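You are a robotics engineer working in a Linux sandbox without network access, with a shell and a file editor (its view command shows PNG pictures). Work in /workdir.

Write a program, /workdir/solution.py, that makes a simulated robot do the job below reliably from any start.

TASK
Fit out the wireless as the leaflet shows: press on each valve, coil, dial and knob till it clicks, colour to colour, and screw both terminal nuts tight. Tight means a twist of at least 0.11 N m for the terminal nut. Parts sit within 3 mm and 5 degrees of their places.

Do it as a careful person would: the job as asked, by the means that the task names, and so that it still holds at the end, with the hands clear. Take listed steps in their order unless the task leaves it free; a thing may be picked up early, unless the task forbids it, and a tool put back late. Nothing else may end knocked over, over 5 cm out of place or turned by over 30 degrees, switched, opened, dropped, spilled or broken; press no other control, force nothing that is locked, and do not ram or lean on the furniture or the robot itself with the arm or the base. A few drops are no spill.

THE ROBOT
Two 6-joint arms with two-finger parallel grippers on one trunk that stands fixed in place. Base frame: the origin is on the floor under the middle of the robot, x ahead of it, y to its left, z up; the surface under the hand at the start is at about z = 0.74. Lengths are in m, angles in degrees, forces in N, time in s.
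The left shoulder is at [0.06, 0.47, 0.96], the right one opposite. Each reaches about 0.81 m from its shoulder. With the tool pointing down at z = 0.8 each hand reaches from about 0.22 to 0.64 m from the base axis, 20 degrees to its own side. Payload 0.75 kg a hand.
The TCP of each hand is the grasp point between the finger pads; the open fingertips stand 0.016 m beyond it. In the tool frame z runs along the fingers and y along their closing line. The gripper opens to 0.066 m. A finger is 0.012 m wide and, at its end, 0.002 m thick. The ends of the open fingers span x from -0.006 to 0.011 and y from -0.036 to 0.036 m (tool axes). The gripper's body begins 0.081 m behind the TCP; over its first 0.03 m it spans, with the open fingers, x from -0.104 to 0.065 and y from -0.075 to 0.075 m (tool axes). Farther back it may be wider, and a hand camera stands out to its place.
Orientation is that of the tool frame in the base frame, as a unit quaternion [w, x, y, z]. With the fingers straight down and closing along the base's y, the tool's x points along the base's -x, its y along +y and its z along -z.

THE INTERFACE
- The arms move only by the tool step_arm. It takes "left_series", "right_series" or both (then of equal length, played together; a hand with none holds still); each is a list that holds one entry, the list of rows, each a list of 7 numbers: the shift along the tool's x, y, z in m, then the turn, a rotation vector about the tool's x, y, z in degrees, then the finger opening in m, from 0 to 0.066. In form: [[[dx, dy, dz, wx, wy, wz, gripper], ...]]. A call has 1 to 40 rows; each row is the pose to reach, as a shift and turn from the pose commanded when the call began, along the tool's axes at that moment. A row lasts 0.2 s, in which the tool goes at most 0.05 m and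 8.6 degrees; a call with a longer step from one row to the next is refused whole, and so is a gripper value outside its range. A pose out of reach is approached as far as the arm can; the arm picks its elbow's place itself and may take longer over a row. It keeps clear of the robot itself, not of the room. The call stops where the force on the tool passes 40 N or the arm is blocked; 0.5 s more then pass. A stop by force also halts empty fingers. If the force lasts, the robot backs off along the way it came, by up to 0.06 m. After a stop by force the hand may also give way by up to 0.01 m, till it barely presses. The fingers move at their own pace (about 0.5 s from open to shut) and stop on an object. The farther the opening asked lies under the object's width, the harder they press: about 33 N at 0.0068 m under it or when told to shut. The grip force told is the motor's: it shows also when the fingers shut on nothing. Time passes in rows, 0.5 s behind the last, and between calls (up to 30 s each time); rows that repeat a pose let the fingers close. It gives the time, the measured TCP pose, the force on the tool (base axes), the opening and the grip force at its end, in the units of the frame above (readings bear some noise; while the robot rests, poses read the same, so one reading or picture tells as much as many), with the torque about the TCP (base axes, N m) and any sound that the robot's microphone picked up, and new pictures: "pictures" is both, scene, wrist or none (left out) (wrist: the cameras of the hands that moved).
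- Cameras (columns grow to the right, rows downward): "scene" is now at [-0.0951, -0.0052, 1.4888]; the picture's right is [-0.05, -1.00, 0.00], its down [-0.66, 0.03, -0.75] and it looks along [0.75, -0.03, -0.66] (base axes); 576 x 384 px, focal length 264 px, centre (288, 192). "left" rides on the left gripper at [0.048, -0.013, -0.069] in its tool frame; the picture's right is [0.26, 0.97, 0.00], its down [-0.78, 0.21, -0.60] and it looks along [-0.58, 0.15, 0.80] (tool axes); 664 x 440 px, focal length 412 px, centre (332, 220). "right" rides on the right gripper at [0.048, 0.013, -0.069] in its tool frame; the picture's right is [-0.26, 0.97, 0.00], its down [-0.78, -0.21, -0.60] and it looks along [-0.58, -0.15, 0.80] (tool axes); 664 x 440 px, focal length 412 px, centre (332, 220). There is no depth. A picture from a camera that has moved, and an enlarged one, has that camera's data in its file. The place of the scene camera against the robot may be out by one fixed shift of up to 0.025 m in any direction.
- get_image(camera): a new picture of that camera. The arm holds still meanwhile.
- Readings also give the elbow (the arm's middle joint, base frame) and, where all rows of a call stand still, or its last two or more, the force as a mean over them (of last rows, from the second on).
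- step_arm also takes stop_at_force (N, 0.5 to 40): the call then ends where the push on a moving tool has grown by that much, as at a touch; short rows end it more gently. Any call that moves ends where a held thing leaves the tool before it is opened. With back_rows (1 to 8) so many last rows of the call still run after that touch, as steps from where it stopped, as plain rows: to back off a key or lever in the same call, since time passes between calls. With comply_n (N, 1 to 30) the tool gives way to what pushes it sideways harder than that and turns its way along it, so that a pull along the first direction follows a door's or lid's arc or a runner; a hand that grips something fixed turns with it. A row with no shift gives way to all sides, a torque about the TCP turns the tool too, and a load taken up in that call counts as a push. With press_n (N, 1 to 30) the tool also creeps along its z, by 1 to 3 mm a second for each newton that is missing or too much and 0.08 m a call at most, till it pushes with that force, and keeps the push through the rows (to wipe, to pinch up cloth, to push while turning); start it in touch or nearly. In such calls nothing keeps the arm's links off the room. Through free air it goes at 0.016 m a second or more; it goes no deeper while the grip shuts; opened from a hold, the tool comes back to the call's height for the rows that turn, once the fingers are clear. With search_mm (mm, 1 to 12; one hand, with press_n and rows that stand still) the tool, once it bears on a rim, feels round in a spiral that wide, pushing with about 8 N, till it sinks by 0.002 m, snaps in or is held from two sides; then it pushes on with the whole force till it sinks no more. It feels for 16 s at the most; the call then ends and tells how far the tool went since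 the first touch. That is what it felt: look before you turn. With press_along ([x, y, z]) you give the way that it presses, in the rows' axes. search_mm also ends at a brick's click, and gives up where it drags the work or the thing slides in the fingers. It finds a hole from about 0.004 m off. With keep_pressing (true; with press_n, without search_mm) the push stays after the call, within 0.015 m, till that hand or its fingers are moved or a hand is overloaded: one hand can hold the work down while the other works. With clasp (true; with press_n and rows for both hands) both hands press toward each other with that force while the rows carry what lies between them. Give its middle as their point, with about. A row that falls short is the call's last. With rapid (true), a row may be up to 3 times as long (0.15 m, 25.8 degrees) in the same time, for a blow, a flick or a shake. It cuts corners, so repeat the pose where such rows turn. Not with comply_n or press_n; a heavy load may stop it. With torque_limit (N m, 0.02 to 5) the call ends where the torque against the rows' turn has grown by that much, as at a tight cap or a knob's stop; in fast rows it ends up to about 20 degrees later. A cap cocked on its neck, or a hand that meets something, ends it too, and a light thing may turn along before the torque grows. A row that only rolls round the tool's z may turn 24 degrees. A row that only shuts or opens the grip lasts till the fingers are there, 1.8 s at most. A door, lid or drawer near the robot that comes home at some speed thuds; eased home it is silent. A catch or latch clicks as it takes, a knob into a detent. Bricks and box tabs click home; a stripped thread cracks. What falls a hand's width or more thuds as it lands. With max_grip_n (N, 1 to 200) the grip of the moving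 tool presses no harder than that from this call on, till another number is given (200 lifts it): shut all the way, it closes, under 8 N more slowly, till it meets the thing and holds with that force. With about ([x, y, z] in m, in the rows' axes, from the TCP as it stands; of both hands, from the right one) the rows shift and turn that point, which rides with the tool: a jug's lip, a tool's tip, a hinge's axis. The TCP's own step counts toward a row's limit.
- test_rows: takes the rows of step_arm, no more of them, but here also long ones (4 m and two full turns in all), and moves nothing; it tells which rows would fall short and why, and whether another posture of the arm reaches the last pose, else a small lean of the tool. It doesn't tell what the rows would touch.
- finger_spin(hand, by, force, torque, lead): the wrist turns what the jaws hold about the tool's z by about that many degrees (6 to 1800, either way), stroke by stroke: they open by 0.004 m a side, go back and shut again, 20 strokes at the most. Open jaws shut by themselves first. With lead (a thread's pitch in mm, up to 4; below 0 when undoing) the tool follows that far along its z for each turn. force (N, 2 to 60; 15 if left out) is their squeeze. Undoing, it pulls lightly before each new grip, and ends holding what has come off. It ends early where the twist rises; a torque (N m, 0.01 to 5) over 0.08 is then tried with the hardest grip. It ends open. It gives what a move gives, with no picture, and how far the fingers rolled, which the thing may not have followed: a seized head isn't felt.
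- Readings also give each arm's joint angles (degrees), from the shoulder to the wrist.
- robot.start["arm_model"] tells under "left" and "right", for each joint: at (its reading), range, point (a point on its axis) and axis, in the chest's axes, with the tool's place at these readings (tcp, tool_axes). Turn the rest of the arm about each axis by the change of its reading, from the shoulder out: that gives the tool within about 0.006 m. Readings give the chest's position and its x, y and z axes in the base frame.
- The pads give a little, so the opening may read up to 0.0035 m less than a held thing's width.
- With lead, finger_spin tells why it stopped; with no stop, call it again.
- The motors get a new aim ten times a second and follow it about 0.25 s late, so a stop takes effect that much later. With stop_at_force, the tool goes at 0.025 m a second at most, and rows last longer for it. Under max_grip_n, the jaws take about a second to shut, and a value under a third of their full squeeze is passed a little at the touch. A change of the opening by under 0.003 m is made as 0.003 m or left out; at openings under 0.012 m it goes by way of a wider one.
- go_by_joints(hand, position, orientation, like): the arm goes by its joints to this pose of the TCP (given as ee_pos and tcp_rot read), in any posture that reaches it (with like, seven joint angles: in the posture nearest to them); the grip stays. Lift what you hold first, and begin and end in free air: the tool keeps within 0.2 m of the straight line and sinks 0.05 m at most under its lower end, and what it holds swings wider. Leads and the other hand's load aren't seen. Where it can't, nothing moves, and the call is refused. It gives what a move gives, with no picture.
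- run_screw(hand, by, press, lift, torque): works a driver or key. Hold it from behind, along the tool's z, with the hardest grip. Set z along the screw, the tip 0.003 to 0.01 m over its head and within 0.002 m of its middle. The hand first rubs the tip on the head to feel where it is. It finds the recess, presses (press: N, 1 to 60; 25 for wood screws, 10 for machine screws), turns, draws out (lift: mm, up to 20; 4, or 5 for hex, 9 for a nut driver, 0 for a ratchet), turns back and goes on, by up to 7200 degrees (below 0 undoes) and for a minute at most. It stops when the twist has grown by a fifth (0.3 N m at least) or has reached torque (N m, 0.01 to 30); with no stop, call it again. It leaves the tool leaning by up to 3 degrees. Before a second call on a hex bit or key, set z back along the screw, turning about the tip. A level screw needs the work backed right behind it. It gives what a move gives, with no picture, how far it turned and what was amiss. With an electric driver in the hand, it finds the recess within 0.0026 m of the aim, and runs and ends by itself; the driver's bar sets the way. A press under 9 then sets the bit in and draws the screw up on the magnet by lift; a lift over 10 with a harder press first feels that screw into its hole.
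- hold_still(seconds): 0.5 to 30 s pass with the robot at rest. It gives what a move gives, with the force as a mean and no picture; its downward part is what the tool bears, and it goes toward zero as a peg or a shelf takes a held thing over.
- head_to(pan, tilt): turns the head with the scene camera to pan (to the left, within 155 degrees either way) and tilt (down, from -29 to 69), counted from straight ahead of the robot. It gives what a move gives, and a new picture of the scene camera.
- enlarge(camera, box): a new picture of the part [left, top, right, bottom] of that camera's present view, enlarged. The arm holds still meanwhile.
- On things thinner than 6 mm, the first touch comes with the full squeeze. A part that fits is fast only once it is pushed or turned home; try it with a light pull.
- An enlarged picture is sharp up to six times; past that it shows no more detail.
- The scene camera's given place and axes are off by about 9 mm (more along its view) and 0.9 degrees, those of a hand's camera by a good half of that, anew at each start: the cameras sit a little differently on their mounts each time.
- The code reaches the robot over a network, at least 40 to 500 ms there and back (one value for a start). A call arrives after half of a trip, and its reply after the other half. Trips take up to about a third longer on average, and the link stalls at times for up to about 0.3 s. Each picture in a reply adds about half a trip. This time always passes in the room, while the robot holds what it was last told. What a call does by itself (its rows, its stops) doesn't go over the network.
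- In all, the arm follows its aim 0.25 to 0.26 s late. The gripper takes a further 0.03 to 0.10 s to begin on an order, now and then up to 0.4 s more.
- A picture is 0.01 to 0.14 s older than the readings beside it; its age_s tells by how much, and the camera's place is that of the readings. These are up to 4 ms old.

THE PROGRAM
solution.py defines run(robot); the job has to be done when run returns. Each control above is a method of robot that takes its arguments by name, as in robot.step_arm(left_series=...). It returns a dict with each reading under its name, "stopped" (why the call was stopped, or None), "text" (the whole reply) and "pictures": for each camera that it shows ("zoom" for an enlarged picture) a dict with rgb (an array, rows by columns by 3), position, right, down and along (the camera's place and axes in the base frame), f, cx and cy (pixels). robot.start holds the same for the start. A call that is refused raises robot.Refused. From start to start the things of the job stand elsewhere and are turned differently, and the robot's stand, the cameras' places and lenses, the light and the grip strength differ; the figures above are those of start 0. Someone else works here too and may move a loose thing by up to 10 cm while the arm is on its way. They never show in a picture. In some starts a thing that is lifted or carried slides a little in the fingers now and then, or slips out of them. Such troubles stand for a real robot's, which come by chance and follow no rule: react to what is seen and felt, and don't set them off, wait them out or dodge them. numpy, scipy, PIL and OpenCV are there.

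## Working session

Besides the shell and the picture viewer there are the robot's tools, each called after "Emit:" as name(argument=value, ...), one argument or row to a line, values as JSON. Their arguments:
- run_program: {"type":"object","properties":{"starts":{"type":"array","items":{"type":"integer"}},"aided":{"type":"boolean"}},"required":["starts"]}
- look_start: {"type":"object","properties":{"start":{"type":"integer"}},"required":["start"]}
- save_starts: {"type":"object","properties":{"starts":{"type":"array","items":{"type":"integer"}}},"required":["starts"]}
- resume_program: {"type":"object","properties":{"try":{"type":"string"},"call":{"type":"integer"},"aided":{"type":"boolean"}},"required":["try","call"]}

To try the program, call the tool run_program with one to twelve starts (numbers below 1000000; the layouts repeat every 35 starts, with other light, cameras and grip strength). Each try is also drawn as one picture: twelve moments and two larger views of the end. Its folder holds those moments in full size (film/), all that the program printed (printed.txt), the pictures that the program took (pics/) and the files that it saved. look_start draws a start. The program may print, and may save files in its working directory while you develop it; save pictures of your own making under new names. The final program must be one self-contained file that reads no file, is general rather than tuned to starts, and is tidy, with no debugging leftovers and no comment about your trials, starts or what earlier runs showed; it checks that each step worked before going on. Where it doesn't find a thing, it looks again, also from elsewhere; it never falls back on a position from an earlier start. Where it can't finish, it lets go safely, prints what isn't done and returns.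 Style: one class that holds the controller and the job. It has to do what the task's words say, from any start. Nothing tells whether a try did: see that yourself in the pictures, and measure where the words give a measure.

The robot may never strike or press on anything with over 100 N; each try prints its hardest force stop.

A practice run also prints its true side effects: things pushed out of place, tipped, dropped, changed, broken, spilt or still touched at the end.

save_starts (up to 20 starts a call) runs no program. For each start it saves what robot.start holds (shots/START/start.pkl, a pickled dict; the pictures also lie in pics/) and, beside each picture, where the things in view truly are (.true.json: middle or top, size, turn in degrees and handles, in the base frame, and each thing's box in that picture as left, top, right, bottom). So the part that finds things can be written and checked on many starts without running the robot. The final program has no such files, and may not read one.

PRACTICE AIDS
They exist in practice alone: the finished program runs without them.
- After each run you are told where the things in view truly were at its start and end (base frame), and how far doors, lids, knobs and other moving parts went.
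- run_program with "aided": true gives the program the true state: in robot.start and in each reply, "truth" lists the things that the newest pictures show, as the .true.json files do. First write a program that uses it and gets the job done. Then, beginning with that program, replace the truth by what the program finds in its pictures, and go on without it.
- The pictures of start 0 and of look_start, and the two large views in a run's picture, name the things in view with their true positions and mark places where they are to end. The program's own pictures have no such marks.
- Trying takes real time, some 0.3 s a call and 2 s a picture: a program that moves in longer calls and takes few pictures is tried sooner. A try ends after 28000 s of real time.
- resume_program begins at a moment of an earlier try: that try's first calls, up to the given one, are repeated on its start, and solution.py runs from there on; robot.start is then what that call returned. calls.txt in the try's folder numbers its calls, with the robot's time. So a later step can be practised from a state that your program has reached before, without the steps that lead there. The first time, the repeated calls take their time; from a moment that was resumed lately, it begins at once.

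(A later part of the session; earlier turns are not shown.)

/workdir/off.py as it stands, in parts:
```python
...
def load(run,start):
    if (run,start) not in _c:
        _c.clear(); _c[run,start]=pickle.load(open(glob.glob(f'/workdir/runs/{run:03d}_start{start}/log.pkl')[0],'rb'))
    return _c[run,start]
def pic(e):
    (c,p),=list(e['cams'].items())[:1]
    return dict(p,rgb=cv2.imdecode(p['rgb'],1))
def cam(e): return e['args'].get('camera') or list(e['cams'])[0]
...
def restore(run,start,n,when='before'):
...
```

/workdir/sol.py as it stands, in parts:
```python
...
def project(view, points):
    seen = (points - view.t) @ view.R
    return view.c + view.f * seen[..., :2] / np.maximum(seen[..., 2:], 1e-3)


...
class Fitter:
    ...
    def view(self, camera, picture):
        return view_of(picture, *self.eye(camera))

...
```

```bash
cd /workdir; cat src/g_plan.py; cat build.sh; cat src/z_run.py
```

```text
    # ------------------------------------------------------------ planning

    def hold_on(self, part, lean, heading):
        """The point of a standing part that is pinched, and the tool's axes; a leaning hand holds higher, to keep its tips off the ground."""
        return (part.kind.grip + 0.005 * min(lean, 0.5)) * UP, tool_axes(heading, lean)

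    def grip_pose(self, part, pinch, R):
        """The tool pose at which the pads meet at a point of a part."""
        return part.t + part.R @ pinch - R @ PINCH, R

    def strain(self, hand, p, R, points, pillars, reserve=0.0):
        """The cost of a tool pose, from the arm's stretch, the wrist's posture, the room round the hand and the shoulder's way."""
        reach = stretch(hand, p, R)
        if not 0.26 < reach < 0.601:
            return np.inf
        gap, q = self.clearance(p + points @ R.T, pillars, 0.015 * (points[:, 2] > -0.012)), seed(hand, p, R)
        _, shoulder, _, _, wrist, roll = q - self.state[OFFSET[hand]]
        if gap < 0.001 or shoulder > LOWEST or wrist > 2.1 or abs(roll) > 2.9:
            return np.inf
        lack = np.array([reach - 0.53, 0.016 - gap, shoulder + 0.06 + reserve - LOWEST, 0.1 - abs(wrist)]) / [0.025, 0.003, 0.02, 0.06]
        return (np.maximum(lack, 0) ** 2).sum() + 1.5 * q[3] ** 2

    def grips(self, hand, part, but=None, taking=False):
        """For each lean, the least cost of holding a part as it stands, and the heading that gives it.

        A flat part turns to fit the fingers that take it, and has a little play on its pins. Pressing takes a reserve of way.
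        """
        radial, pillars = azimuth(part.t - SHOULDER[hand]), self.pillars(but)
        points = hand_points(hand, min(WIDEST, part.kind.width + (0.016 if taking else 0.009)))
        if part.kind.flat:
            skews = np.arange(-5, 6) * np.radians(5 if taking else 1.2)
            headings, extra = half_turns_off(azimuth(part.R[:, 1])) + skews, (skews / (0.1 if taking else 0.022)) ** 2
        else:
            swings = np.radians(np.arange(-90, 91, 10))
            headings, extra = radial + swings, swings**2
        costs = np.array([[self.strain(hand, *self.grip_pose(part, *self.hold_on(part, lean, heading)), points, pillars, 0 if taking else 0.04)
                           for heading in headings] for lean in LEANS]) + extra + LEANS[:, None] ** 2
        return costs.min(1), headings[costs.argmin(1)]

    def transfer(self, hand, part, pick, goal, put):
        """The best grasp for taking a part to where goal stands, given the grips at both ends."""
        costs = pick[0] + put[0] + self.wary[hand]
        k = costs.argmin()
        return Grasp(costs[k], hand, part, LEANS[k], pick[1][k], goal, turn(2, put[1][k] - np.pi / 2 * part.kind.flat))

    def free_spots(self, kind, areas):
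        """Parts of a kind at the roomiest spot of each area, where one may be set down to be taken afresh."""
        pillars, foot = self.pillars(), body_of(kind) * [1, 1, 0]
        for x, y in areas:
            spots = lattice(x + np.array([0.03, 0, -0.03]), y + np.array([0, 0.03, -0.03]), [TABLE])
            room = np.array([min(0.045, self.room(t + foot, pillars)) for t in spots])
            if room.max() > 0.025:
                yield Part(kind, spots[room.argmax()], turn(2, -np.pi / 2))

    def righting(self, hand, part):
        """The cost of standing a fallen part up, the tool's axes as it is gripped, and the pinch and axes as it is first let go.

        Where it cannot be turned as it lies, it is first laid where it can.
        """
        kind, (pinch, axis, swings, tip, rise) = part.kind, part.kind.fall
        points, pillars = hand_points(hand, min(WIDEST, kind.width + 0.016)), self.pillars(part)
        holds = [tool_axes(side, lean) for side in (np.pi / 2, -np.pi / 2) for lean in np.radians(np.arange(-55, 76, 5))]

        def costs(at, axes):
            return [self.strain(hand, at - axes @ R @ PINCH, axes @ R, points, pillars) + 1 - (axes @ R)[2, 2] ** 2 for R in holds]

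        swung = [part.R @ exp(np.multiply(axis, swing)) for swing in swings]
        picks = np.array([costs(part.t + part.R @ pinch + LIFT, axes) for axes in swung]) + kind.flat * (np.c_[list(swings)] / 0.25) ** 2
        spots = [spot.t for spot in self.free_spots(UPRIGHT[kind.name], FRONT + SIDES) if spot.t[1] * SIDE[hand] > -0.05]
        spots = [(t, turn(2, heading)) for t in spots for heading in np.arange(12) * np.pi / 6]
        ends = [(t + rise * UP + R @ turn(0, tip) @ LIFT, R @ turn(0, tip)) for t, R in spots]
        ends += [(t + pinch[2] * UP + LIFT, R) for t, R in spots if self.room(hull_of(Part(kind, t - R @ pinch, R)), pillars) > 0.02]
        puts = np.reshape([costs(*end) for end in ends], (-1, len(holds)))
        turned, laid = puts[:len(spots)], puts[len(spots):]
        laid += (laid + turned.min(0, initial=np.inf)).min(1, keepdims=True) + 12
        total = picks[:, None] + puts
        if UPRIGHT[kind.name].flat:
            total[np.abs(swings) > 0.01, :len(spots)] = np.inf
        if not np.isfinite(total).any():
            return np.inf, None, None
        swing, end, hold = np.unravel_index(total.argmin(), total.shape)
        return total.min(), swung[swing] @ holds[hold], (ends[end][0], ends[end][1] @ holds[hold])

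    def plan(self, place):
        """Choose a part for a place and a grasp that takes it there, or first to a spot where it is better got at."""
        parts = [part for part in self.loose if part.kind is place.kind]
        if not parts:
            raise RuntimeError(f"no {place.kind.name} is to be seen")
        places = [place] + [other for other in PLACES if other.kind is place.kind and other not in self.fitted + [place]]
        picks = [{hand: self.grips(hand, part, part, True) for hand in SIDE} for part in parts]
        puts = [{hand: self.grips(hand, self.on_panel(other, other.kind.home), other) for hand in SIDE} for other in places]
        spots = [(spot, {hand: self.grips(hand, spot, None, True) for hand in SIDE}) for spot in self.free_spots(place.kind, FRONT)]

        def best(part, pick, goal, put):
            return min((self.transfer(hand, part, pick[hand], goal, put[hand]) for hand in SIDE), key=lambda grasp: grasp.cost)

        def route(part, pick, other, put):
            goal = self.on_panel(other, other.kind.home)
            grasps = [best(part, pick, goal, put)]
            for spot, grips in spots:
                first = best(part, pick, spot, grips)
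                grasps.append(first._replace(cost=first.cost + best(spot, grips, goal, put).cost + 12))
            return min(grasps, key=lambda grasp: grasp.cost)

        routes = [[route(part, pick, other, put) for part, pick in zip(parts, picks)] for other, put in zip(places, puts)]
        costs = np.minimum([[grasp.cost for grasp in row] for row in routes], 1e3)
        costs[0] = costs[0] * 1.1 - 1e4
        grasp = routes[0][linear_sum_assignment(costs)[1][0]]
        if grasp.cost == np.inf:
            raise RuntimeError(f"no hand can get at the {place.kind.name}")
        return grasp

    def forecast(self, places):
        """What it would cost to fit these places in this order."""
        loose, fitted, total = self.loose, self.fitted, 0.0
        try:
            for place in places:
                grasp = self.plan(place)
                total += grasp.cost
                self.loose, self.fitted = [part for part in self.loose if part is not grasp.part], self.fitted + [place]
        except RuntimeError:
            total = np.inf
        self.loose, self.fitted = loose, fitted
        return total

    def in_order(self, step):
        """The places of one of the leaflet's steps, from the end where the parts are best got at."""
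        cost = self.forecast(step)
        return step[::-1] if cost > 20 and self.forecast(step[::-1]) < cost - 5 else step
#!/bin/sh
cd /workdir && cat src/[a-z]_*.py > sol.py

def run(robot):
    Fitter(robot).run()
```

```bash
cd /workdir; cat src/h_job.py
```

```text
    # ------------------------------------------------------------ handling the parts

    def bring(self, goal, height=0.0):
        """The posture that has the held part that high over where goal stands."""
        (_, t, R), near = self.in_hand(), self.posture(self.holder)
        if np.linalg.norm(self.carrying().t - goal.t) > 0.05:
            return inverse(self.holder, goal.t + height * UP, goal.R @ R.T, t)
        return inverse(self.holder, goal.t + height * UP, goal.R @ R.T, t, 1.0 if goal.kind.flat else 0.02, near)

    def take(self, grasp):
        """Pick a part up as planned; gives where it is to go."""
        _, hand, part, lean, heading, goal, _ = grasp
        kind = part.kind
        place = next((place for place in PLACES if np.linalg.norm(self.on_panel(place).t - goal.t) < 0.012), None)
        for again in (False, True):
            part = self.inspect(hand, part, heading)
            pick, put = self.grips(hand, part, part, True), self.grips(hand, goal, place, place is None)
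            cost, _, _, lean, heading, _, turned = self.transfer(hand, part, pick, goal, put)
            if cost == np.inf:
                raise RuntimeError(f"the {hand} hand cannot get at the {kind.name}")
            self.reach_for(hand, part, *self.hold_on(part, lean, heading))
            if again or not kind.tall or not self.seems_gone(part):
                break
        self.wary[hand] += 4 * (np.abs(LEANS - lean) < 0.1)
        self.pick_up(hand, part, *self.hold_on(part, lean, heading))
        return goal._replace(R=turned)

    def reach_for(self, hand, part, pinch, R):
        """Bring the open hand over a part."""
        p, kind = self.grip_pose(part, pinch, R)[0], part.kind
        self.opening[hand], self.last_grip = min(WIDEST, kind.width + 0.016), part.t
        self.travel(hand, inverse(hand, p + (kind.pillars[0][2] / 1000 - kind.grip + 0.025) * way_up(R), R))

    def pick_up(self, hand, part, pinch, R):
        """Lower the hand round the part under it, by sight, and lift that."""
        p, kind = self.grip_pose(part, pinch, R)[0], part.kind
        self.loose = [other for other in self.loose if other is not part]
        self.move(hand, inverse(hand, p + 0.013 * way_up(R), R, near=self.posture(hand)), step=0.006)
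        for height in (0.005, 0.0):
            agree, seen = settle(self.view(hand, self.picture(hand)), part, 3, 5) or (0, None)
            if seen and agree < (0.2 if kind.tall or kind.fall else 0.35):
                raise RuntimeError(f"the {kind.name} is no longer where it was")
            if agree > 0.5:
                part = seen
            self.nudge(hand, PINCH, part.t + part.R @ pinch + height * way_up(R))
        self.close_on(hand, part)
        self.origin = Part(kind, np.r_[part.t[:2], TABLE], self.carrying().R)
        self.move(hand, shifted(hand, self.posture(hand), self.pose(hand)[0] + 0.02 * UP), step=0.006)
        self.check_grip()
        self.see_held(hand, self.picture(hand))

    def close_on(self, hand, part):
        """Shut the fingers on a part that rests between them."""
        kind = part.kind
        self.set_fingers(hand, 0.0)
        if abs(self.width(hand) - kind.width) > 0.006:
            raise RuntimeError(f"the {kind.name} is not in the fingers")
        p, R = self.pose(hand)
        axes = part.R if kind.fall else turn(2, azimuth(R[:, 1]) - np.pi / 2 * (1 + kind.flat))
        pinch = np.array(kind.fall.pinch) if kind.fall else kind.grip * UP
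        self.holder, self.held = hand, Part(kind, R.T @ (part.t + axes @ pinch - p) * [1, 0, 1] - R.T @ axes @ pinch, R.T @ axes)
        self.state[IN_HAND] = 0
        self.loosen()

    def regrip(self, hand, place):
        """Take a fresh hold of the part that sits loose on a place."""
        part = self.on_panel(place, place.kind.home + 0.001)
        self.ease(hand)
        for _ in range(2):
            self.nudge(hand, PINCH, part.t + (part.kind.grip + 0.003) * UP)
        self.close_on(hand, part)

    def loosen(self):
        """Allow for the part having shifted and pivoted between the pads."""
        lever = carried(self.in_hand().t - PINCH)
        self.forget(IN_HAND, lever @ spread([2.5, 0.5, 2.5], [1, 4, 1]) @ lever.T)

    def check_grip(self):
        if self.holder and self.width(self.holder) < self.held.kind.width - 0.008:
            self.last_grip, self.holder = self.carrying().t, None
            raise RuntimeError(f"the {self.held.kind.name} has slipped out")

    def let_go(self):
        """Open the fingers round the held part; gives it as it stands."""
        hand, part = self.holder, self.carrying()
        self.ease(hand, 0.8)
        self.set_fingers(hand, part.kind.width + 0.009)
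        self.holder = None
        return part

    def set_down(self, goal):
        """Stand the held part on the table."""
        hand = self.holder
        self.travel(hand, self.bring(goal, 0.015))
        self.loosen()
        self.see_held(hand, self.picture(hand))
        self.move(hand, self.bring(goal, 0.008), step=0.004)
        for height in (0.003, -0.002):
            self.nudge(hand, self.in_hand().t, goal.t + height * UP, touch=height < 0)
        kind, t, R = self.let_go()
        self.loose.append(Part(kind, np.r_[t[:2], TABLE], turn(2, azimuth(R[:, 0]))))
        self.park(hand)

    def stand_up(self, part):
        """Turn a fallen part over, step by step, till it is seen to stand."""
        for _ in range(5):
            hand = min(SIDE, key=lambda hand: np.linalg.norm(part.t - SHOULDER[hand]))
            cost, R, end = self.righting(hand, part)
            if cost == np.inf:
                raise RuntimeError(f"the fallen {part.kind.name} cannot be got at")
            pinch = part.kind.fall.pinch + LIFT
            self.reach_for(hand, part, pinch, R)
            self.pick_up(hand, part, pinch, R)
            kind, t, axes = self.in_hand()
            self.set_down(Part(kind, end[0] + end[1] @ (t - PINCH), end[1] @ axes))
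            part = self.examine(self.loose[-1])
            if part is None:
                raise RuntimeError(f"the {kind.name} is not where it was put")
            if not part.kind.fall:
                return
        raise RuntimeError(f"the {kind.name} does not stand up")

    def watch(self, place, choice):
        """Bring the free hand to one of the poses in which its camera sees a place from beside the hand that works there."""
        hand, target, pillars = OTHER[self.holder], self.on_panel(place, 0.012).t, self.pillars(place)
        p, R = self.pose(self.holder)
        busy, sunk = p + hand_points(self.holder, self.width(self.holder)) @ R.T, self.carrying().t - target
        busy, own, options = np.vstack([busy - sunk + k * UP for k in (0, 0.025)]), hand_points(hand, WIDEST), []
        for distance, lean, swing in lattice([0.2, 0.25, 0.3], [0.25, 0.5], np.radians(np.arange(-75, 76, 15))):
            at, axes = self.viewpoint(hand, target, distance, lean, azimuth(target - SHOULDER[hand]) + swing)
            points, sight = at + own @ axes.T, np.linspace(target, at + axes @ MOUNT[hand][0], 16)[2:]
            gaps = np.array([cdist(points, busy).min() - 0.03, self.clearance(points, pillars) - 0.02,
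                             cdist(sight, busy).min() - 0.005, self.clearance(sight, pillars)])
            cost = (np.maximum(0, 0.02 - gaps) ** 2).sum() / 0.005**2 + 3 * np.cos(azimuth(axes[:, 1]) - azimuth(R[:, 1])) ** 2
            if gaps[:2].min() > 0 and stretch(hand, at, axes) < 0.59:
                options.append((cost + 20 * distance + swing**2 + seed(hand, at, axes)[3] ** 2, swing, (at, axes)))
        poses = best_apart(options, 12)
        if not poses:
            raise RuntimeError("there is no room for the other hand to watch")
        self.opening[hand] = WIDEST
        self.park(hand)
        self.travel(hand, inverse(hand, *poses[choice % len(poses)]))

    def look(self, place):
        """Look at the wireless and the held part from two or three sides, till a camera sees both."""
        self.check_grip()
        for push in PUSHES:
            self.loosen()
            self.jostle(push, self.holder)
            seen = []
            for camera, zoom in ((self.holder, 1.0), (OTHER[self.holder], 1.8), ("scene", 6.0)):
                if camera != "scene" or place.kind.tall or not all(seen[0]):
                    picture = self.picture(camera, self.carrying().t + 0.01 * UP, zoom)
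                    wireless = self.see_wireless(camera, picture)
                    seen.append([wireless, (camera != "scene" or place.kind.tall) and self.see_held(camera, picture)])
            if any(map(all, seen)):
                return
        if not all(map(any, zip(*seen))):
            raise RuntimeError(f"the {place.kind.name} and its place are not both to be seen")

    def set_in(self, place, turned, feel):
        """Lower the held part onto its place, by sight alone or also by feel; tells whether it is seen to have gone on."""
        hand, kind = self.holder, place.kind

        def goal():
            part = self.on_panel(place, kind.meets)
            return part._replace(R=part.R @ turned)

        def lower(height):
            self.nudge(hand, self.in_hand().t, goal().t + height * UP, touch=height < 0.001)
            return self.carrying().t - goal().t

        self.move(hand, self.bring(goal(), 0.02), self.bring(goal(), 0.015), step=0.004)
        lower(min(0.008, (self.carrying().t - goal().t)[2] - 0.002))
        self.look(place)
        off = self.carrying().t - goal().t
        for _ in range(4):
            if off[2] < 0.001 or off[2] < 0.0045 and np.linalg.norm(off[:2]) < 0.0006:
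                break
            off = lower(min(0.0035, off[2] - 0.001))
        if feel:
            self.feel(hand)
        else:
            lower(-0.0025)
            lower(-0.0065)
        self.look(place)
        off = self.carrying().t - goal().t
        return off[2] < (-0.003 if kind is NUT else -0.0015) and np.linalg.norm(off[:2]) < 0.0045

    def press(self, place, clicks):
        """Press the held part home and let go, if need be with fresh holds; tells whether a click followed that many earlier ones."""
        hand = self.holder
        for _ in range(3):
            for _ in range(12):
                force, height = self.reply[hand + "_ft_force"][2], (self.carrying().t - self.on_panel(place).t)[2]
                if self.clicks > clicks or force > (33 if height < 0.006 else 14) or self.push(hand, self.carrying().t, 3.0)["stopped"]:
                    break
            if self.clicks <= clicks and not -0.02 < height < 0.004:
                break
            self.let_go()
            if self.clicks > clicks:
                return True
            self.regrip(hand, place)
        return False

    def fit(self, place):
        """Fetch a part for a place and put it on."""
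        if not any(part.kind is place.kind for part in self.loose):
            for part in self.loose:
                if part.kind.name == place.kind.name:
                    self.stand_up(part)
                    break
        for _ in range(3):
            goal = self.take(self.plan(place))
            if goal.t[2] > TABLE + 0.02:
                break
            self.set_down(goal)
        else:
            raise RuntimeError(f"the {place.kind.name} cannot be brought to its place")
        hand, clicks, turned = self.holder, self.clicks, self.wireless()[1].T @ goal.R
        self.travel(hand, self.bring(goal, place.kind.meets - place.kind.home + 0.026))
        self.watch(place, 0)
        self.look(place)
        for attempt in range(6):
            if attempt % 2:
                self.watch(place, attempt // 2 + 1)
            if self.set_in(place, turned, attempt in (2, 4)) and (self.let_go() if place.kind is NUT else self.press(place, clicks)):
                return self.fitted.append(place)
        raise RuntimeError(f"the {place.kind.name} does not go onto its place")

    def sight_wireless(self, hand):
        """Take a hand's bearings on the wireless; gives the view."""
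        picture = self.picture(hand)
        for push in PUSHES:
            self.jostle(push, hand)
            if self.see_wireless(hand, picture):
                return blinded(self.view(hand, picture), self.hands_in(hand))
        raise RuntimeError("the wireless is not where it was")

    def grip_nut(self, hand, place, tip, angle):
        """Roll the open hand to an angle and shut it on the nut that sits on a post, with the point tip on the nut's axis."""
        self.set_fingers(hand, 0.04)
        self.roll(hand, angle - self.aim[hand][5])
        if abs(angle) < 0.5:
            self.sight_wireless(hand)
        for _ in range(3):
            (p, R), target = self.pose(hand), self.on_panel(place, 0.016).t
            if np.linalg.norm((p + R @ tip - target) * [1, 1, 0.8]) < 0.002:
                break
            self.nudge(hand, tip, target)
            self.ease(hand)
        self.set_fingers(hand, 0.0)
        if abs(self.width(hand) - NUT.width) > 0.004:
            raise RuntimeError("the terminal nut is not in the fingers")

    def tighten(self, hand):
        """Turn a gripped nut on in small steps; gives the twist that was reached, which includes the wrist's friction."""
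        twists = [0.0, 0.0]
        while np.mean(twists[-2:]) < TIGHT and twists[-1] < 1.3 * TIGHT and self.aim[hand][5] < 0.5:
            twists.append(-np.dot(self.roll(hand, 0.05)[hand + "_wrist_torque"], self.pose(hand)[1][:, 2]))
        return max(np.mean(sorted(twists)[-2:]), max(twists) / 1.3)

    def screw(self, place):
        """Turn the nut that sits on a post down till it is tight."""
        nut, tip = self.on_panel(place, 0.016).t, PINCH * [0, 0, 1]
        hand = min(SIDE, key=lambda hand: np.linalg.norm(nut - SHOULDER[hand]))
        upright = (tool_axes(azimuth(nut - SHOULDER[hand]), lean) for lean in np.arange(0, 0.6, 0.01))
        R = next(R for R in upright if stretch(hand, nut - R @ tip, R) < 0.592)
        self.opening[hand] = 0.044
        self.travel(hand, inverse(hand, nut + 0.04 * UP, R, tip))
        agree, seen = settle(self.sight_wireless(hand), self.on_panel(place, 0.009), 3, 0) or (0, None)
        if seen and agree < 0.4:
            self.fitted.remove(place)
            raise RuntimeError("the terminal nut is not on its post")
        self.move(hand, inverse(hand, self.on_panel(place, 0.022).t, R, tip), step=0.004)
        enough = TIGHT
        for _ in range(18):
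            self.grip_nut(hand, place, tip, -STROKE / 2)
            if self.roll(hand, STROKE, torque_limit=0.08)["stopped"]:
                self.grip_nut(hand, place, PINCH, -0.3)
                twist = self.tighten(hand)
                if twist >= enough:
                    self.set_fingers(hand, 0.044)
                    return self.tight.append(place)
                enough = 0.8 * TIGHT if twist > 0.8 * TIGHT else TIGHT
        raise RuntimeError("the terminal nut does not get tight")

    # ------------------------------------------------------------ the job

    def withdraw(self):
        """Put back what is held, and take both hands away."""
        for hand in SIDE:
            if hand != self.holder and self.opening[hand] == 0:
                self.set_fingers(hand, self.width(hand) + 0.012)
            q, (p, _) = self.posture(hand), self.pose(hand)
            if p[2] < 0.93:
                self.move(hand, shifted(hand, q, np.r_[p[:2], 0.95]), step=0.012)
            if hand != self.holder:
                self.park(hand)
        if self.holder:
            self.check_grip()
            self.set_down(self.origin)

    def prepare(self):
        """Empty the hands, learn the errors of the arms, and find everything."""
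        self.withdraw()
        for hand in SIDE:
            if hand not in self.calibrated:
                self.see_fingers(hand)
                self.find_wireless()
                self.calibrate(hand)
        self.survey()
        self.ready = True

    def finish(self, place):
        if place not in self.fitted:
            self.fit(place)
        if place.kind is NUT and place not in self.tight:
            self.park_both()
            self.screw(place)

    def attempt(self, step, *args):
        """Take a step of the job, starting afresh after each mishap; tells whether it worked."""
        for _ in range(5):
            try:
                if not self.ready:
                    self.prepare()
                self.park_both()
                step(*args)
                return True
            except (RuntimeError, self.robot.Refused) as mishap:
                print(f"Mishap: {mishap}.")
                self.ready = False
        return False

    def run(self):
        for step in LEAFLET:
            for place in 2 * self.in_order(step):
                self.attempt(self.finish, place)
                self.wary = {hand: 0 * LEANS for hand in SIDE}
        self.attempt(self.withdraw)
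        undone = [f"{place.kind.name} not fitted" for place in PLACES if place not in self.fitted]
        undone += ["terminal nut not tight" for place in self.fitted if place.kind is NUT and place not in self.tight]
        print("Not done: " + "; ".join(undone) + "." if undone else "The wireless is fitted out.")
```

```bash
cd /workdir; cp -r src src_040; sed -n '/^def body_of/,/^def best_spotted/p' src/c_shapes.py; cat ed.py; cat devsol.py; sed -n 1,80p dev2.py
```

```text
def body_of(kind):
    """Points round a part, in its own frame."""
    ring = np.array([turn(2, a)[:, 0] for a in np.arange(8) * np.pi / 4]) * 1.08
    return np.vstack([[0, y, z] + r * ring for y, r, top in kind.pillars for z in (0, top)]) / 1000


def hull_of(part):
    """Points round a part, in the base frame."""
    return part.t + body_of(part.kind) @ part.R.T


def likeness(view, kind, feet, table):
    """How well the colours fit a part of that kind that stands at each of these points."""
    (r, z), towards = kind.ring, azimuth((view.t - feet).T)[:, None] + [-0.9, -0.45, 0, 0.45, 0.9]
    ring = feet[:, None] + np.stack([r * np.cos(towards), r * np.sin(towards), z + 0 * towards], 2) / 1000
    pixels = project(view, ring)
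    tint = np.log((sample(view, pixels) + 12) / (table + 12)) @ np.transpose([LIGHT, (1, -1, 0), (-0.5, -0.5, 1)])
    match = np.exp(-0.5 * (((tint - kind.tint) / [0.5 if kind.fall else 0.33, 0.17, 0.25]) ** 2).sum(2))
    return (np.nan_to_num(match) * inside(view, pixels)).mean(1)


def settle(view, part, mm, degrees):
    """Fit a standing part from a guess that is so far out; gives how well it fits and the part, or None if it is out of view."""
    kind, t, R = part
    whole = len(kind.outline((view.t - t) @ R * 1000))
    doubt = spread([mm, mm, 2], [0.4, 0.4, min(degrees, 15) if kind.flat else 0.01])
    turns = np.radians(np.arange(-degrees, degrees + 1, 15 if degrees > 15 else 5)) if kind.flat else [0]
    reach = min(96, 2.5 * mm / 1000 * view.f / np.linalg.norm(t - view.t))
    fit = align([(view, kind.outline)], t, R, doubt, vote(view, kind.outline, t, R, doubt, reach, np.outer(turns, ROLL))[1], (5, 4, 3, 3))
    if fit.count > 0.55 * whole:
        return fit.agree, Part(kind, fit.t, turn(2, azimuth(fit.R[:, 0])))


def fits_round(view, kind, t):
    """The fits of a part that rests near a point, turned any way."""
    headings = np.arange(6) * np.pi / 3 if kind.fall and kind.flat else [-np.pi / 2]
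    return filter(None, (settle(view, Part(kind, t, turn(2, heading)), 8, 30 if kind.fall else 90) for heading in headings))


def spot(view, kinds, feet, least=0.63):
    """The parts of these kinds that seem to rest at any of these points, each with its score."""
    colours = sample(view, project(view, feet[feet[:, 2] == feet[:, 2].min()][::40]))
    if np.isnan(colours).all():
        return []
    table, found = np.nanmedian(colours, axis=0), []
    for kind in kinds:
        match = np.concatenate([likeness(view, kind, chunk, table) for chunk in np.array_split(feet, 4)])
        for _ in range(25):
            t = feet[match.argmax()]
            if match.max() < 0.35:
                break
            match[np.linalg.norm(feet - t, axis=1) < 0.02] = 0
            for agree, part in fits_round(view, kind, t):
                if agree > least and (alike := likeness(view, kind, part.t[None], table)[0]) > 0.2:
                    found.append((agree + 0.15 * alike, part))
    return found


def best_spotted(views, kinds, near):
def sub(fn,a,b):
    fn=fn if '.' in fn else __import__('glob').glob(f'/workdir/src/{fn}_*.py')[0]
    s=open(fn).read(); assert s.count(a)==1,(fn,a,s.count(a)); open(fn,'w').write(s.replace(a,b))
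def method(fn,name,new):
    """replace a whole def (method or function) by new text"""
    import re
    fn=__import__('glob').glob(f'/workdir/src/{fn}_*.py')[0]; s=open(fn).read()
    m=re.search(r'^( *)def '+name+r'\(',s,re.M); ind=m.group(1)
    e=re.search(r'\n\n+(?= {0,%d}\S)'%len(ind),s[m.start():]); end=m.start()+e.start() if e else len(s.rstrip('\n'))
    open(fn,'w').write(s[:m.start()]+new.strip('\n')+s[end:] if new.strip() else s[:m.start()]+s[end:].lstrip('\n'))
import sys; sys.path.insert(0,'/workdir')
from dev2 import *
def run(robot): Dev(robot).run()
import pickle,time,atexit,cv2,traceback
import sol
from sol import *
np.set_printoptions(precision=1,suppress=True,linewidth=200)
D=np.radians
_settle=sol.settle
def settle_noted(view,part,mm,deg):
    r=_settle(view,part,mm,deg)
    if mm in(3,5): Dev.me.note('  S%d'%mm,part.kind.name,*(('%.2f'%r[0],(r[1].t-part.t)*1000) if r else ('NONE',)))
    return r
sol.settle=settle_noted
class Dev(Fitter):
    """logs everything; detail goes to trace.txt, only say() is printed"""
    def __init__(s,robot):
        Dev.me=s; s.log=[]; s.n=0; s.truth=robot.start.get('truth') or []; s.tr=open('trace.txt','w')
        super().__init__(robot)
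        atexit.register(s.save)
    def save(s): pickle.dump(s.log,open('log.pkl','wb')); s.tr.flush()
    def snapshot(s):
        k=lambda p:(p.kind.name+('#%d'%FALLS[UPRIGHT[p.kind.name]].index(p.kind) if p.kind.fall else ''),*p[1:])
        return dict(state=s.state.copy(),doubt=s.doubt.astype(np.float64).copy(),mount=dict(s.mount),aim=dict(s.aim),astray={h:v.copy() for h,v in s.astray.items()},opening=dict(s.opening),last_seen=dict(s.last_seen),holder=s.holder,held=s.held and k(s.held),loose=[k(p) for p in s.loose],fitted=[PLACES.index(p) for p in s.fitted],tight=[PLACES.index(p) for p in s.tight],origin=s.origin and k(s.origin),calibrated=list(s.calibrated),head=s.head and (s.head.t,s.head.R,s.head.f))
    def note(s,*a): print(s.n,*a,file=s.tr)
    def say(s,*a): print(s.n,*a); s.note(*a)
    def call(s,name,**k):
        before=s.snapshot()
        r=super().call(name,**k); s.n+=1
        if r.get('truth'): s.truth=r['truth']
        by=[f.name for f in traceback.extract_stack()[:-1] if f.filename.endswith('sol.py')]
        e={a:b for a,b in r.items() if a!='pictures'}; e.update(n=s.n,name=name,args=k,before=before,by=by)
        e['cams']={c:dict(p,rgb=cv2.imencode('.jpg',p['rgb'],[cv2.IMWRITE_JPEG_QUALITY,96,cv2.IMWRITE_JPEG_SAMPLING_FACTOR,cv2.IMWRITE_JPEG_SAMPLING_FACTOR_444])[1]) for c,p in (r.get('pictures') or {}).items()}
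        s.log.append(e)
        if name=='step_arm':
            h='left' if 'left_series' in k else 'right'; x=''
            if s.holder==h:
                c=s.carrying(); pl=min(PLACES,key=lambda p:np.linalg.norm(s.on_panel(p).t-c.t)); d=(c.t-s.on_panel(pl).t)*1000
                if np.linalg.norm(d)<45: x='off %s tilt %.1f'%(d,np.degrees(np.arccos(min(1,c.R[2,2]))))
            s.note(h[0],'.'.join(b for b in by if b not in('run','fit','send','call','play')),len(k[h+'_series'][0]),'F',np.array(r[h+'_ft_force']),'Tz',r[h+'_wrist_torque'][2],'w',r[h+'_gripper_width'],x,r.get('heard') or '')
        if r.get('stopped'): (s.note if 'screw' in by or 'search_mm' in k else s.say)('STOP',by[-4:-1],r['stopped'][:200])
        if any('out of reach' in a for a in r): s.note('SHORT')
        if r.get('heard') and r['heard']!='snap': s.say('heard',r['heard'])
        return r
    def see_wireless(s,c,p):
        f=super().see_wireless(c,p); s.fitnote('  W',c,f); return f
    def see_held(s,c,p):
        f=super().see_held(c,p); s.fitnote('  H',c,f); return f
    def fitnote(s,tag,c,f): s.note(tag,c,*(('%.2f/%d'%(f.agree,f.count),f.shift[:3]*1000,np.degrees(f.shift[3:])) if f else ('NONE',)))
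    def look(s,place):
        ok=super().look(place); d=s.carrying().t-s.on_panel(place).t; k=s.thing(place.kind.name,s.carrying().t); w=s.thing('wireless'); x=''
        if k and w: x='true %s tilt %s'%((np.r_[k['centre'][:2],k['foot_top_z'][0]]-np.r_[w['centre'][:2],TABLE])*1000-turn(2,D(w['yaw']))@[*place.at,PANEL],k['tilt'])
        s.note('LOOK',d*1000,'tilt %.1f'%np.degrees(np.arccos(min(1,s.carrying().R[2,2]))),x); return ok
    def set_in(s,place,heading,feel):
        if s.flip and (PLACES.index(place)+s.flip)%2: feel=not feel
        ok=super().set_in(place,heading,feel); s.note('SETIN',place.kind.name.replace(' ','_'),'feel' if feel else 'sight',ok); return ok
    flip=0
    def seems_gone(s,part):
        r=super().seems_gone(part); s.note('GONE?',r); return r
    def forecast(s,places):
        s.quiet=True; c=super().forecast(places); s.quiet=False; return c
    quiet=False
    def plan(s,place):
        g=super().plan(place)
        if not s.quiet: s.note('PLAN',PLACES.index(place),place.kind.name,g.hand,'lean %.0f cost %.0f'%(np.degrees(g.lean),g.cost),g.part.t*1000,g.goal.t*1000)
        return g
    def fit(s,place):
        super().fit(place); s.note('FITTED',place.kind.name)
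    def screw(s,place):
        super().screw(place); s.note('TIGHT')
    def stand_up(s,part):
        s.say('STAND UP',part.kind.name,part.t*1000); super().stand_up(part)
    def prepare(s):
        if s.n: s.note('PREPARE again')
        super().prepare(); m=s.missing()
        (s.say if m else s.note)('missing',[k.name for k in m])
    def attempt(s,step,*a):
        def wrapped(*a):
            try: step(*a)
            except Exception as e: s.say('MISHAP',type(e).__name__,str(e)[:150]); s.mishaps+=1; s.save(); raise
        if s.mishaps>s.patience: return False
        return super().attempt(wrapped,*a)
    mishaps=0; patience=8
```

```bash
cd /workdir; ls runs/040* | head -30; ls runs | tail -8; cat tr.sh
```

```text
runs/040_start105:
calls.txt
film
film.png
log.pkl
pics
printed.txt
solution.py
trace.txt

runs/040_start106:
calls.txt
film
film.png
log.pkl
pics
printed.txt
solution.py
trace.txt

runs/040_start107:
calls.txt
film
film.png
log.pkl
pics
printed.txt
solution.py
trace.txt

040_start117
040_start118
040_start119
040_start120
040_start121
040_start122
040_start123
040_start75
#!/bin/sh
# tr.sh run start from to [all]
f=$(ls -d runs/$(printf %03d $1)_start$2/ | head -1)trace.txt
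awk -v a=$3 -v b=$4 '$1>=a && $1<=b' $f | { if [ -z "$5" ]; then grep -v "^[0-9]*   [HWS]"; else cat; fi; } | cut -c1-170 | sed 's/set_in\.//; s/attempt.//; s/screw\./s./; s/travel.move/tm/; s/set_fingers/fing/; s/lower.nudge/ln/; s/  */ /g; s/\[ /[/g'
```

```bash
cd /workdir; ls runs/040_start122/film runs/040_start122/pics | head -40; ls runs/040_start122/pics | tail -30; cat runs/040_start122/printed.txt | head -40
```

```text
runs/040_start122/film:
00_0s.png
01_43s.png
02_90s.png
03_133s.png
04_212s.png
05_330s.png
06_512s.png
07_668s.png
08_825s.png
09_966s.png
10_1191s.png
11_1435s.png

runs/040_start122/pics:
000_left.json
000_left.png
000_right.json
000_right.png
000_scene.json
000_scene.png
003_left.json
003_left.png
005_left.json
005_left.png
006_scene.json
006_scene.png
007_zoom.json
007_zoom.png
009_left.json
009_left.png
012_left.json
012_left.png
014_left.json
014_left.png
017_left.json
017_left.png
019_right.json
019_right.png
020_right.json
879_left.json
879_left.png
881_zoom.json
881_zoom.png
882_zoom.json
882_zoom.png
883_zoom.json
883_zoom.png
885_left.json
885_left.png
888_right.json
888_right.png
891_left.json
891_left.png
895_right.json
895_right.png
898_left.json
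898_left.png
901_right.json
901_right.png
904_left.json
904_left.png
907_right.json
907_right.png
910_left.json
910_left.png
912_left.json
912_left.png
914_left.json
914_left.png
167 STOP ['pick_up', 'move', 'send'] stopped in row 4 (right hand): the held thing left the tool; the commanded pose is now the measured one
167 MISHAP RuntimeError the terminal nut has slipped out
Mishap: the terminal nut has slipped out.
542 STOP ['travel', 'move', 'send'] stopped in row 5 (left hand): the held thing left the tool; the commanded pose is now the measured one
542 MISHAP RuntimeError the orange coil has slipped out
Mishap: the orange coil has slipped out.
579 missing ['orange coil']
579 MISHAP RuntimeError no orange coil is to be seen
Mishap: no orange coil is to be seen.
613 missing ['orange coil']
613 MISHAP RuntimeError no orange coil is to be seen
Mishap: no orange coil is to be seen.
647 missing ['orange coil']
647 MISHAP RuntimeError no orange coil is to be seen
Mishap: no orange coil is to be seen.
681 missing ['orange coil']
681 MISHAP RuntimeError no orange coil is to be seen
Mishap: no orange coil is to be seen.
715 missing ['orange coil']
715 MISHAP RuntimeError no orange coil is to be seen
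Mishap: no orange coil is to be seen.
749 missing ['orange coil']
749 MISHAP RuntimeError no orange coil is to be seen
Mishap: no orange coil is to be seen.
783 missing ['orange coil']
783 MISHAP RuntimeError no orange coil is to be seen
Mishap: no orange coil is to be seen.
817 missing ['orange coil']
817 MISHAP RuntimeError no orange coil is to be seen
Mishap: no orange coil is to be seen.
851 missing ['orange coil']
851 MISHAP RuntimeError no orange coil is to be seen
Mishap: no orange coil is to be seen.
Not done: orange coil not fitted; red valve not fitted; yellow valve not fitted; green valve not fitted; blue valve not fitted.
851 END fitted 9 tight 2 t 1435.0
```

View /workdir/runs/040_start122/film.png

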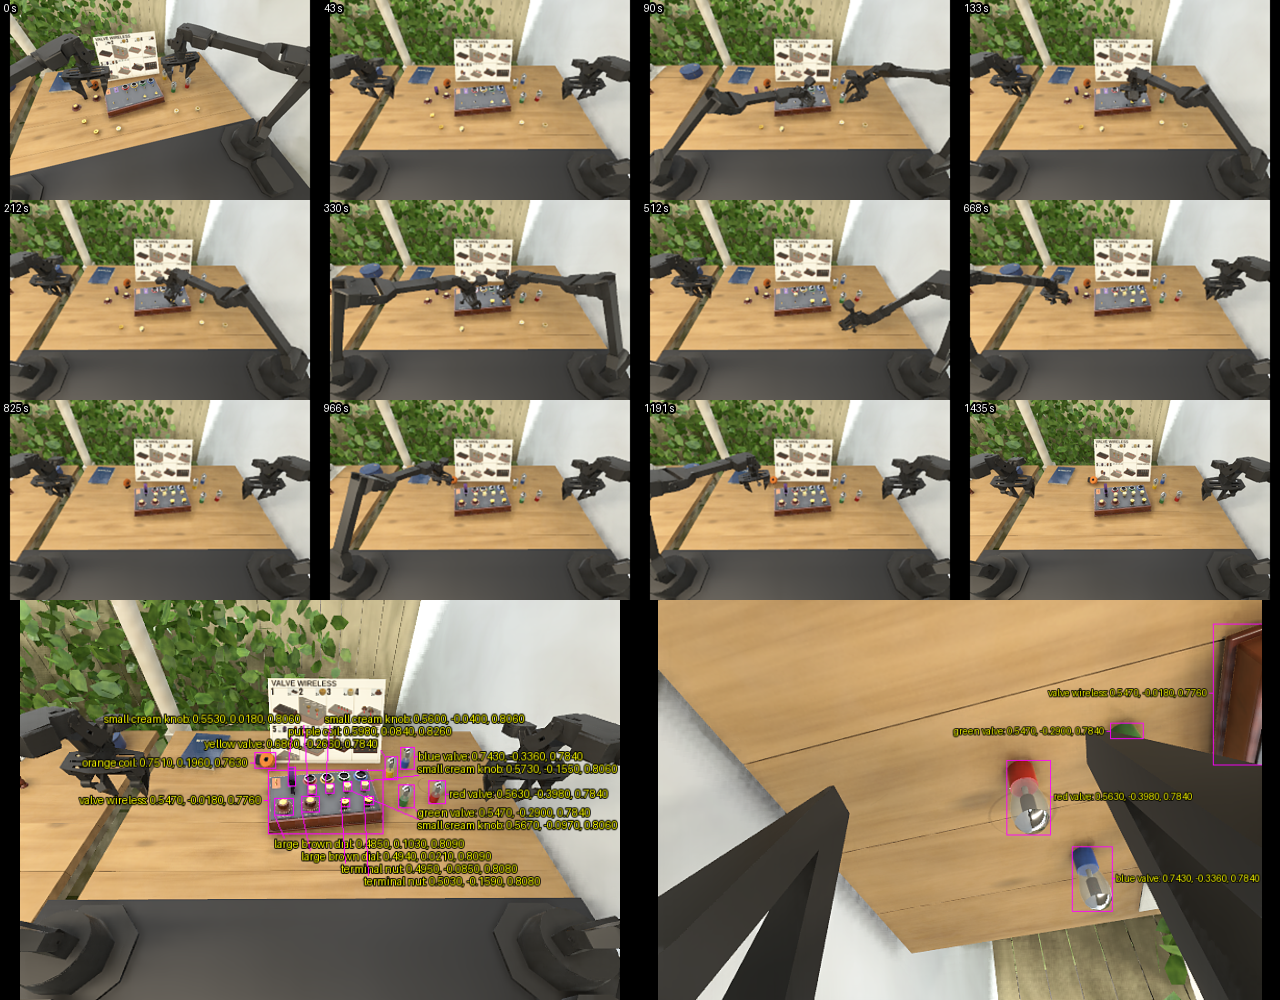

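```bash
cd /workdir; ls runs/040_start122/pics | awk -F_ '$1>=543 && $1<=580' | grep png | tr '\n' ' '; python3 - <<'E'
import pickle
L=pickle.load(open('runs/040_start122/log.pkl','rb'))
for e in L[530:580]:
    for t in e.get('truth') or []:
        if 'orange' in t['name']: print(e['n'],e['name'],{k:t[k] for k in t if k not in('box','name')})
E
cat mont.py; cat g1.py
```

```text
545_left.png 548_left.png 551_left.png 555_left.png 558_left.png 559_zoom.png 560_zoom.png 563_left.png 564_zoom.png 565_zoom.png 572_left.png 573_zoom.png 574_zoom.png 531 step_arm {'centre': [0.696, 0.228, 0.777], 'size': [0.02, 0.058, 0.074], 'yaw': -127.0, 'tilt': 0, 'foot_top_z': [0.74, 0.814]}
532 get_image {'centre': [0.696, 0.228, 0.777], 'size': [0.02, 0.058, 0.074], 'yaw': -127.0, 'tilt': 0, 'foot_top_z': [0.74, 0.814]}
533 step_arm {'centre': [0.696, 0.228, 0.777], 'size': [0.02, 0.058, 0.074], 'yaw': -127.0, 'tilt': 0, 'foot_top_z': [0.74, 0.814]}
534 step_arm {'centre': [0.696, 0.228, 0.777], 'size': [0.02, 0.058, 0.074], 'yaw': -127.0, 'tilt': 0, 'foot_top_z': [0.74, 0.814]}
535 get_image {'centre': [0.696, 0.228, 0.777], 'size': [0.02, 0.058, 0.074], 'yaw': -127.0, 'tilt': 0, 'foot_top_z': [0.74, 0.814]}
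536 step_arm {'centre': [0.696, 0.228, 0.777], 'size': [0.02, 0.058, 0.074], 'yaw': -127.0, 'tilt': 0, 'foot_top_z': [0.74, 0.814]}
537 get_image {'centre': [0.696, 0.228, 0.777], 'size': [0.02, 0.058, 0.074], 'yaw': -127.0, 'tilt': 0, 'foot_top_z': [0.74, 0.814]}
538 step_arm {'centre': [0.696, 0.228, 0.777], 'size': [0.02, 0.058, 0.074], 'yaw': -127.0, 'tilt': 0, 'foot_top_z': [0.74, 0.814]}
539 step_arm {'centre': [0.695, 0.228, 0.777], 'size': [0.02, 0.058, 0.074], 'yaw': -127.0, 'tilt': 0, 'foot_top_z': [0.74, 0.814]}
540 step_arm {'centre': [0.695, 0.227, 0.795], 'size': [0.02, 0.058, 0.074], 'yaw': -128.0, 'tilt': 0, 'foot_top_z': [0.757, 0.832]}
541 get_image {'centre': [0.695, 0.227, 0.795], 'size': [0.02, 0.058, 0.074], 'yaw': -128.0, 'tilt': 0, 'foot_top_z': [0.757, 0.832]}
542 step_arm {'centre': [0.751, 0.196, 0.763], 'size': [0.02, 0.058, 0.074], 'yaw': 153.0, 'tilt': 82, 'foot_top_z': [0.734, 0.793]}
543 step_arm {'centre': [0.751, 0.196, 0.763], 'size': [0.02, 0.058, 0.074], 'yaw': 153.0, 'tilt': 82, 'foot_top_z': [0.734, 0.793]}
544 step_arm {'centre': [0.751, 0.196, 0.763], 'size': [0.02, 0.058, 0.074], 'yaw': 153.0, 'tilt': 82, 'foot_top_z': [0.734, 0.793]}
545 step_arm {'centre': [0.751, 0.196, 0.763], 'size': [0.02, 0.058, 0.074], 'yaw': 153.0, 'tilt': 82, 'foot_top_z': [0.734, 0.793]}
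546 enlarge {'centre': [0.751, 0.196, 0.763], 'size': [0.02, 0.058, 0.074], 'yaw': 153.0, 'tilt': 82, 'foot_top_z': [0.734, 0.793]}
547 enlarge {'centre': [0.751, 0.196, 0.763], 'size': [0.02, 0.058, 0.074], 'yaw': 153.0, 'tilt': 82, 'foot_top_z': [0.734, 0.793]}
548 enlarge {'centre': [0.751, 0.196, 0.763], 'size': [0.02, 0.058, 0.074], 'yaw': 153.0, 'tilt': 82, 'foot_top_z': [0.734, 0.793]}
549 step_arm {'centre': [0.751, 0.196, 0.763], 'size': [0.02, 0.058, 0.074], 'yaw': 153.0, 'tilt': 82, 'foot_top_z': [0.734, 0.793]}
550 get_image {'centre': [0.751, 0.196, 0.763], 'size': [0.02, 0.058, 0.074], 'yaw': 153.0, 'tilt': 82, 'foot_top_z': [0.734, 0.793]}
551 step_arm {'centre': [0.751, 0.196, 0.763], 'size': [0.02, 0.058, 0.074], 'yaw': 153.0, 'tilt': 82, 'foot_top_z': [0.734, 0.793]}
552 step_arm {'centre': [0.751, 0.196, 0.763], 'size': [0.02, 0.058, 0.074], 'yaw': 153.0, 'tilt': 82, 'foot_top_z': [0.734, 0.793]}
553 get_image {'centre': [0.751, 0.196, 0.763], 'size': [0.02, 0.058, 0.074], 'yaw': 153.0, 'tilt': 82, 'foot_top_z': [0.734, 0.793]}
554 step_arm {'centre': [0.751, 0.196, 0.763], 'size': [0.02, 0.058, 0.074], 'yaw': 153.0, 'tilt': 82, 'foot_top_z': [0.734, 0.793]}
555 step_arm {'centre': [0.751, 0.196, 0.763], 'size': [0.02, 0.058, 0.074], 'yaw': 153.0, 'tilt': 82, 'foot_top_z': [0.734, 0.793]}
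556 get_image {'centre': [0.751, 0.196, 0.763], 'size': [0.02, 0.058, 0.074], 'yaw': 153.0, 'tilt': 82, 'foot_top_z': [0.734, 0.793]}
557 step_arm {'centre': [0.751, 0.196, 0.763], 'size': [0.02, 0.058, 0.074], 'yaw': 153.0, 'tilt': 82, 'foot_top_z': [0.734, 0.793]}
558 step_arm {'centre': [0.751, 0.196, 0.763], 'size': [0.02, 0.058, 0.074], 'yaw': 153.0, 'tilt': 82, 'foot_top_z': [0.734, 0.793]}
559 get_image {'centre': [0.751, 0.196, 0.763], 'size': [0.02, 0.058, 0.074], 'yaw': 153.0, 'tilt': 82, 'foot_top_z': [0.734, 0.793]}
560 step_arm {'centre': [0.751, 0.196, 0.763], 'size': [0.02, 0.058, 0.074], 'yaw': 153.0, 'tilt': 82, 'foot_top_z': [0.734, 0.793]}
561 step_arm {'centre': [0.751, 0.196, 0.763], 'size': [0.02, 0.058, 0.074], 'yaw': 153.0, 'tilt': 82, 'foot_top_z': [0.734, 0.793]}
562 get_image {'centre': [0.751, 0.196, 0.763], 'size': [0.02, 0.058, 0.074], 'yaw': 153.0, 'tilt': 82, 'foot_top_z': [0.734, 0.793]}
563 step_arm {'centre': [0.751, 0.196, 0.763], 'size': [0.02, 0.058, 0.074], 'yaw': 153.0, 'tilt': 82, 'foot_top_z': [0.734, 0.793]}
564 step_arm {'centre': [0.751, 0.196, 0.763], 'size': [0.02, 0.058, 0.074], 'yaw': 153.0, 'tilt': 82, 'foot_top_z': [0.734, 0.793]}
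565 get_image {'centre': [0.751, 0.196, 0.763], 'size': [0.02, 0.058, 0.074], 'yaw': 153.0, 'tilt': 82, 'foot_top_z': [0.734, 0.793]}
566 step_arm {'centre': [0.751, 0.196, 0.763], 'size': [0.02, 0.058, 0.074], 'yaw': 153.0, 'tilt': 82, 'foot_top_z': [0.734, 0.793]}
567 step_arm {'centre': [0.751, 0.196, 0.763], 'size': [0.02, 0.058, 0.074], 'yaw': 153.0, 'tilt': 82, 'foot_top_z': [0.734, 0.793]}
568 get_image {'centre': [0.751, 0.196, 0.763], 'size': [0.02, 0.058, 0.074], 'yaw': 153.0, 'tilt': 82, 'foot_top_z': [0.734, 0.793]}
569 step_arm {'centre': [0.751, 0.196, 0.763], 'size': [0.02, 0.058, 0.074], 'yaw': 153.0, 'tilt': 82, 'foot_top_z': [0.734, 0.793]}
570 step_arm {'centre': [0.751, 0.196, 0.763], 'size': [0.02, 0.058, 0.074], 'yaw': 153.0, 'tilt': 82, 'foot_top_z': [0.734, 0.793]}
571 get_image {'centre': [0.751, 0.196, 0.763], 'size': [0.02, 0.058, 0.074], 'yaw': 153.0, 'tilt': 82, 'foot_top_z': [0.734, 0.793]}
572 step_arm {'centre': [0.751, 0.196, 0.763], 'size': [0.02, 0.058, 0.074], 'yaw': 153.0, 'tilt': 82, 'foot_top_z': [0.734, 0.793]}
573 step_arm {'centre': [0.751, 0.196, 0.763], 'size': [0.02, 0.058, 0.074], 'yaw': 153.0, 'tilt': 82, 'foot_top_z': [0.734, 0.793]}
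574 get_image {'centre': [0.751, 0.196, 0.763], 'size': [0.02, 0.058, 0.074], 'yaw': 153.0, 'tilt': 82, 'foot_top_z': [0.734, 0.793]}
575 step_arm {'centre': [0.751, 0.196, 0.763], 'size': [0.02, 0.058, 0.074], 'yaw': 153.0, 'tilt': 82, 'foot_top_z': [0.734, 0.793]}
576 get_image {'centre': [0.751, 0.196, 0.763], 'size': [0.02, 0.058, 0.074], 'yaw': 153.0, 'tilt': 82, 'foot_top_z': [0.734, 0.793]}
577 step_arm {'centre': [0.751, 0.196, 0.763], 'size': [0.02, 0.058, 0.074], 'yaw': 153.0, 'tilt': 82, 'foot_top_z': [0.734, 0.793]}
578 get_image {'centre': [0.751, 0.196, 0.763], 'size': [0.02, 0.058, 0.074], 'yaw': 153.0, 'tilt': 82, 'foot_top_z': [0.734, 0.793]}
579 step_arm {'centre': [0.751, 0.196, 0.763], 'size': [0.02, 0.058, 0.074], 'yaw': 153.0, 'tilt': 82, 'foot_top_z': [0.734, 0.793]}
580 enlarge {'centre': [0.751, 0.196, 0.763], 'size': [0.02, 0.058, 0.074], 'yaw': 153.0, 'tilt': 82, 'foot_top_z': [0.734, 0.793]}
import sys
from PIL import Image
def mont(files,out,cols=3,scale=1.0):
    ims=[Image.open(f).convert('RGB') if isinstance(f,str) else Image.fromarray(f) for f in files]
    ims=[i.resize((int(i.width*scale),int(i.height*scale)),Image.LANCZOS) if scale!=1 else i for i in ims]
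    w=max(i.width for i in ims);h=max(i.height for i in ims)
    W=Image.new('RGB',(w*min(cols,len(ims)),h*((len(ims)+cols-1)//cols)))
    for k,i in enumerate(ims): W.paste(i,((k%cols)*w,(k//cols)*h))
    W.save(out)
if __name__=='__main__':
    mont(sys.argv[4:],sys.argv[1],int(sys.argv[2]),float(sys.argv[3]))
from off import *
import sys
run,st,a,b=map(int,sys.argv[1:5]); kind=KINDS[sys.argv[5]]
L=load(run,st)
def show():
    for s,p in sorted(best_spotted.scored[1:],key=lambda s:-s[0])[:4]: print('   %.2f'%s,'UP' if p.kind is kind else 'p%d'%FALLS[kind].index(p.kind),p.t*1000,'%.0f'%np.degrees(azimuth(p.R[:,0])))
V={'survey':[],'examine':[]}
for e in L[a-1:b]:
    if e['cams'] and e['name'] in('get_image','enlarge') and 'survey' in e['by']:
        f=restore(run,st,e['n']); V['examine' if 'examine' in e['by'] else 'survey'].append(f.clear_view(cam(e),pic(e))); print(e['n'],e['by'][-3:],cam(e))
        f0=f
near=np.array(list(map(float,sys.argv[6:8]))+[TABLE])
f=restore(run,st,b+1); f.loose=[p for p in f.loose if np.linalg.norm(p.t-near)>0.02]; lo=list(f.loose)
p=f.search(V['survey'],FALLS[kind],near+0.1*UP,0.4); show()
ims=[]
if V['examine']:
    f.loose=lo; q=f.search(V['examine'],[kind]+FALLS[kind],near,0.07); show()
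p=max(best_spotted.scored[1:],key=lambda s:s[0],default=(0,p))[1] or Part(FALLS[kind][0],near,turn(2,0))
for v in V['survey']+V['examine']:
    r=settle(v,p,4,5)
    if inside(v,project(v,p.t)[None])[0]:
        print(r and '%.2f'%r[0]); q=r[1] if r else p; ims.append(draw(v,q.kind.outline,q.t,q.R,2,300))
while len(ims)%4: ims.append(ims[0]*0)
cv2.imwrite('v/g1.png',np.vstack([np.hstack(ims[k:k+4]) for k in range(0,len(ims),4)])[...,::-1])
```

```bash
cd /workdir; python3 - <<'E'
from off import *
L=load(40,122)
ims=[]
for n in (546,547,550,556):
    e=L[n-1]; f=restore(40,122,n); v=f.view(cam(e),pic(e))
    c=project(v,np.array([0.751,0.196,0.763])).astype(int)
    rgb=np.pad(pic(e)['rgb'],[(80,80),(80,80),(0,0)])
    ims.append(cv2.resize(rgb[c[1]:c[1]+160,c[0]:c[0]+160],None,fx=2,fy=2,interpolation=cv2.INTER_CUBIC))
cv2.imwrite('v/a.png',np.hstack(ims)[...,::-1])
E
```

```text
(no output)
```

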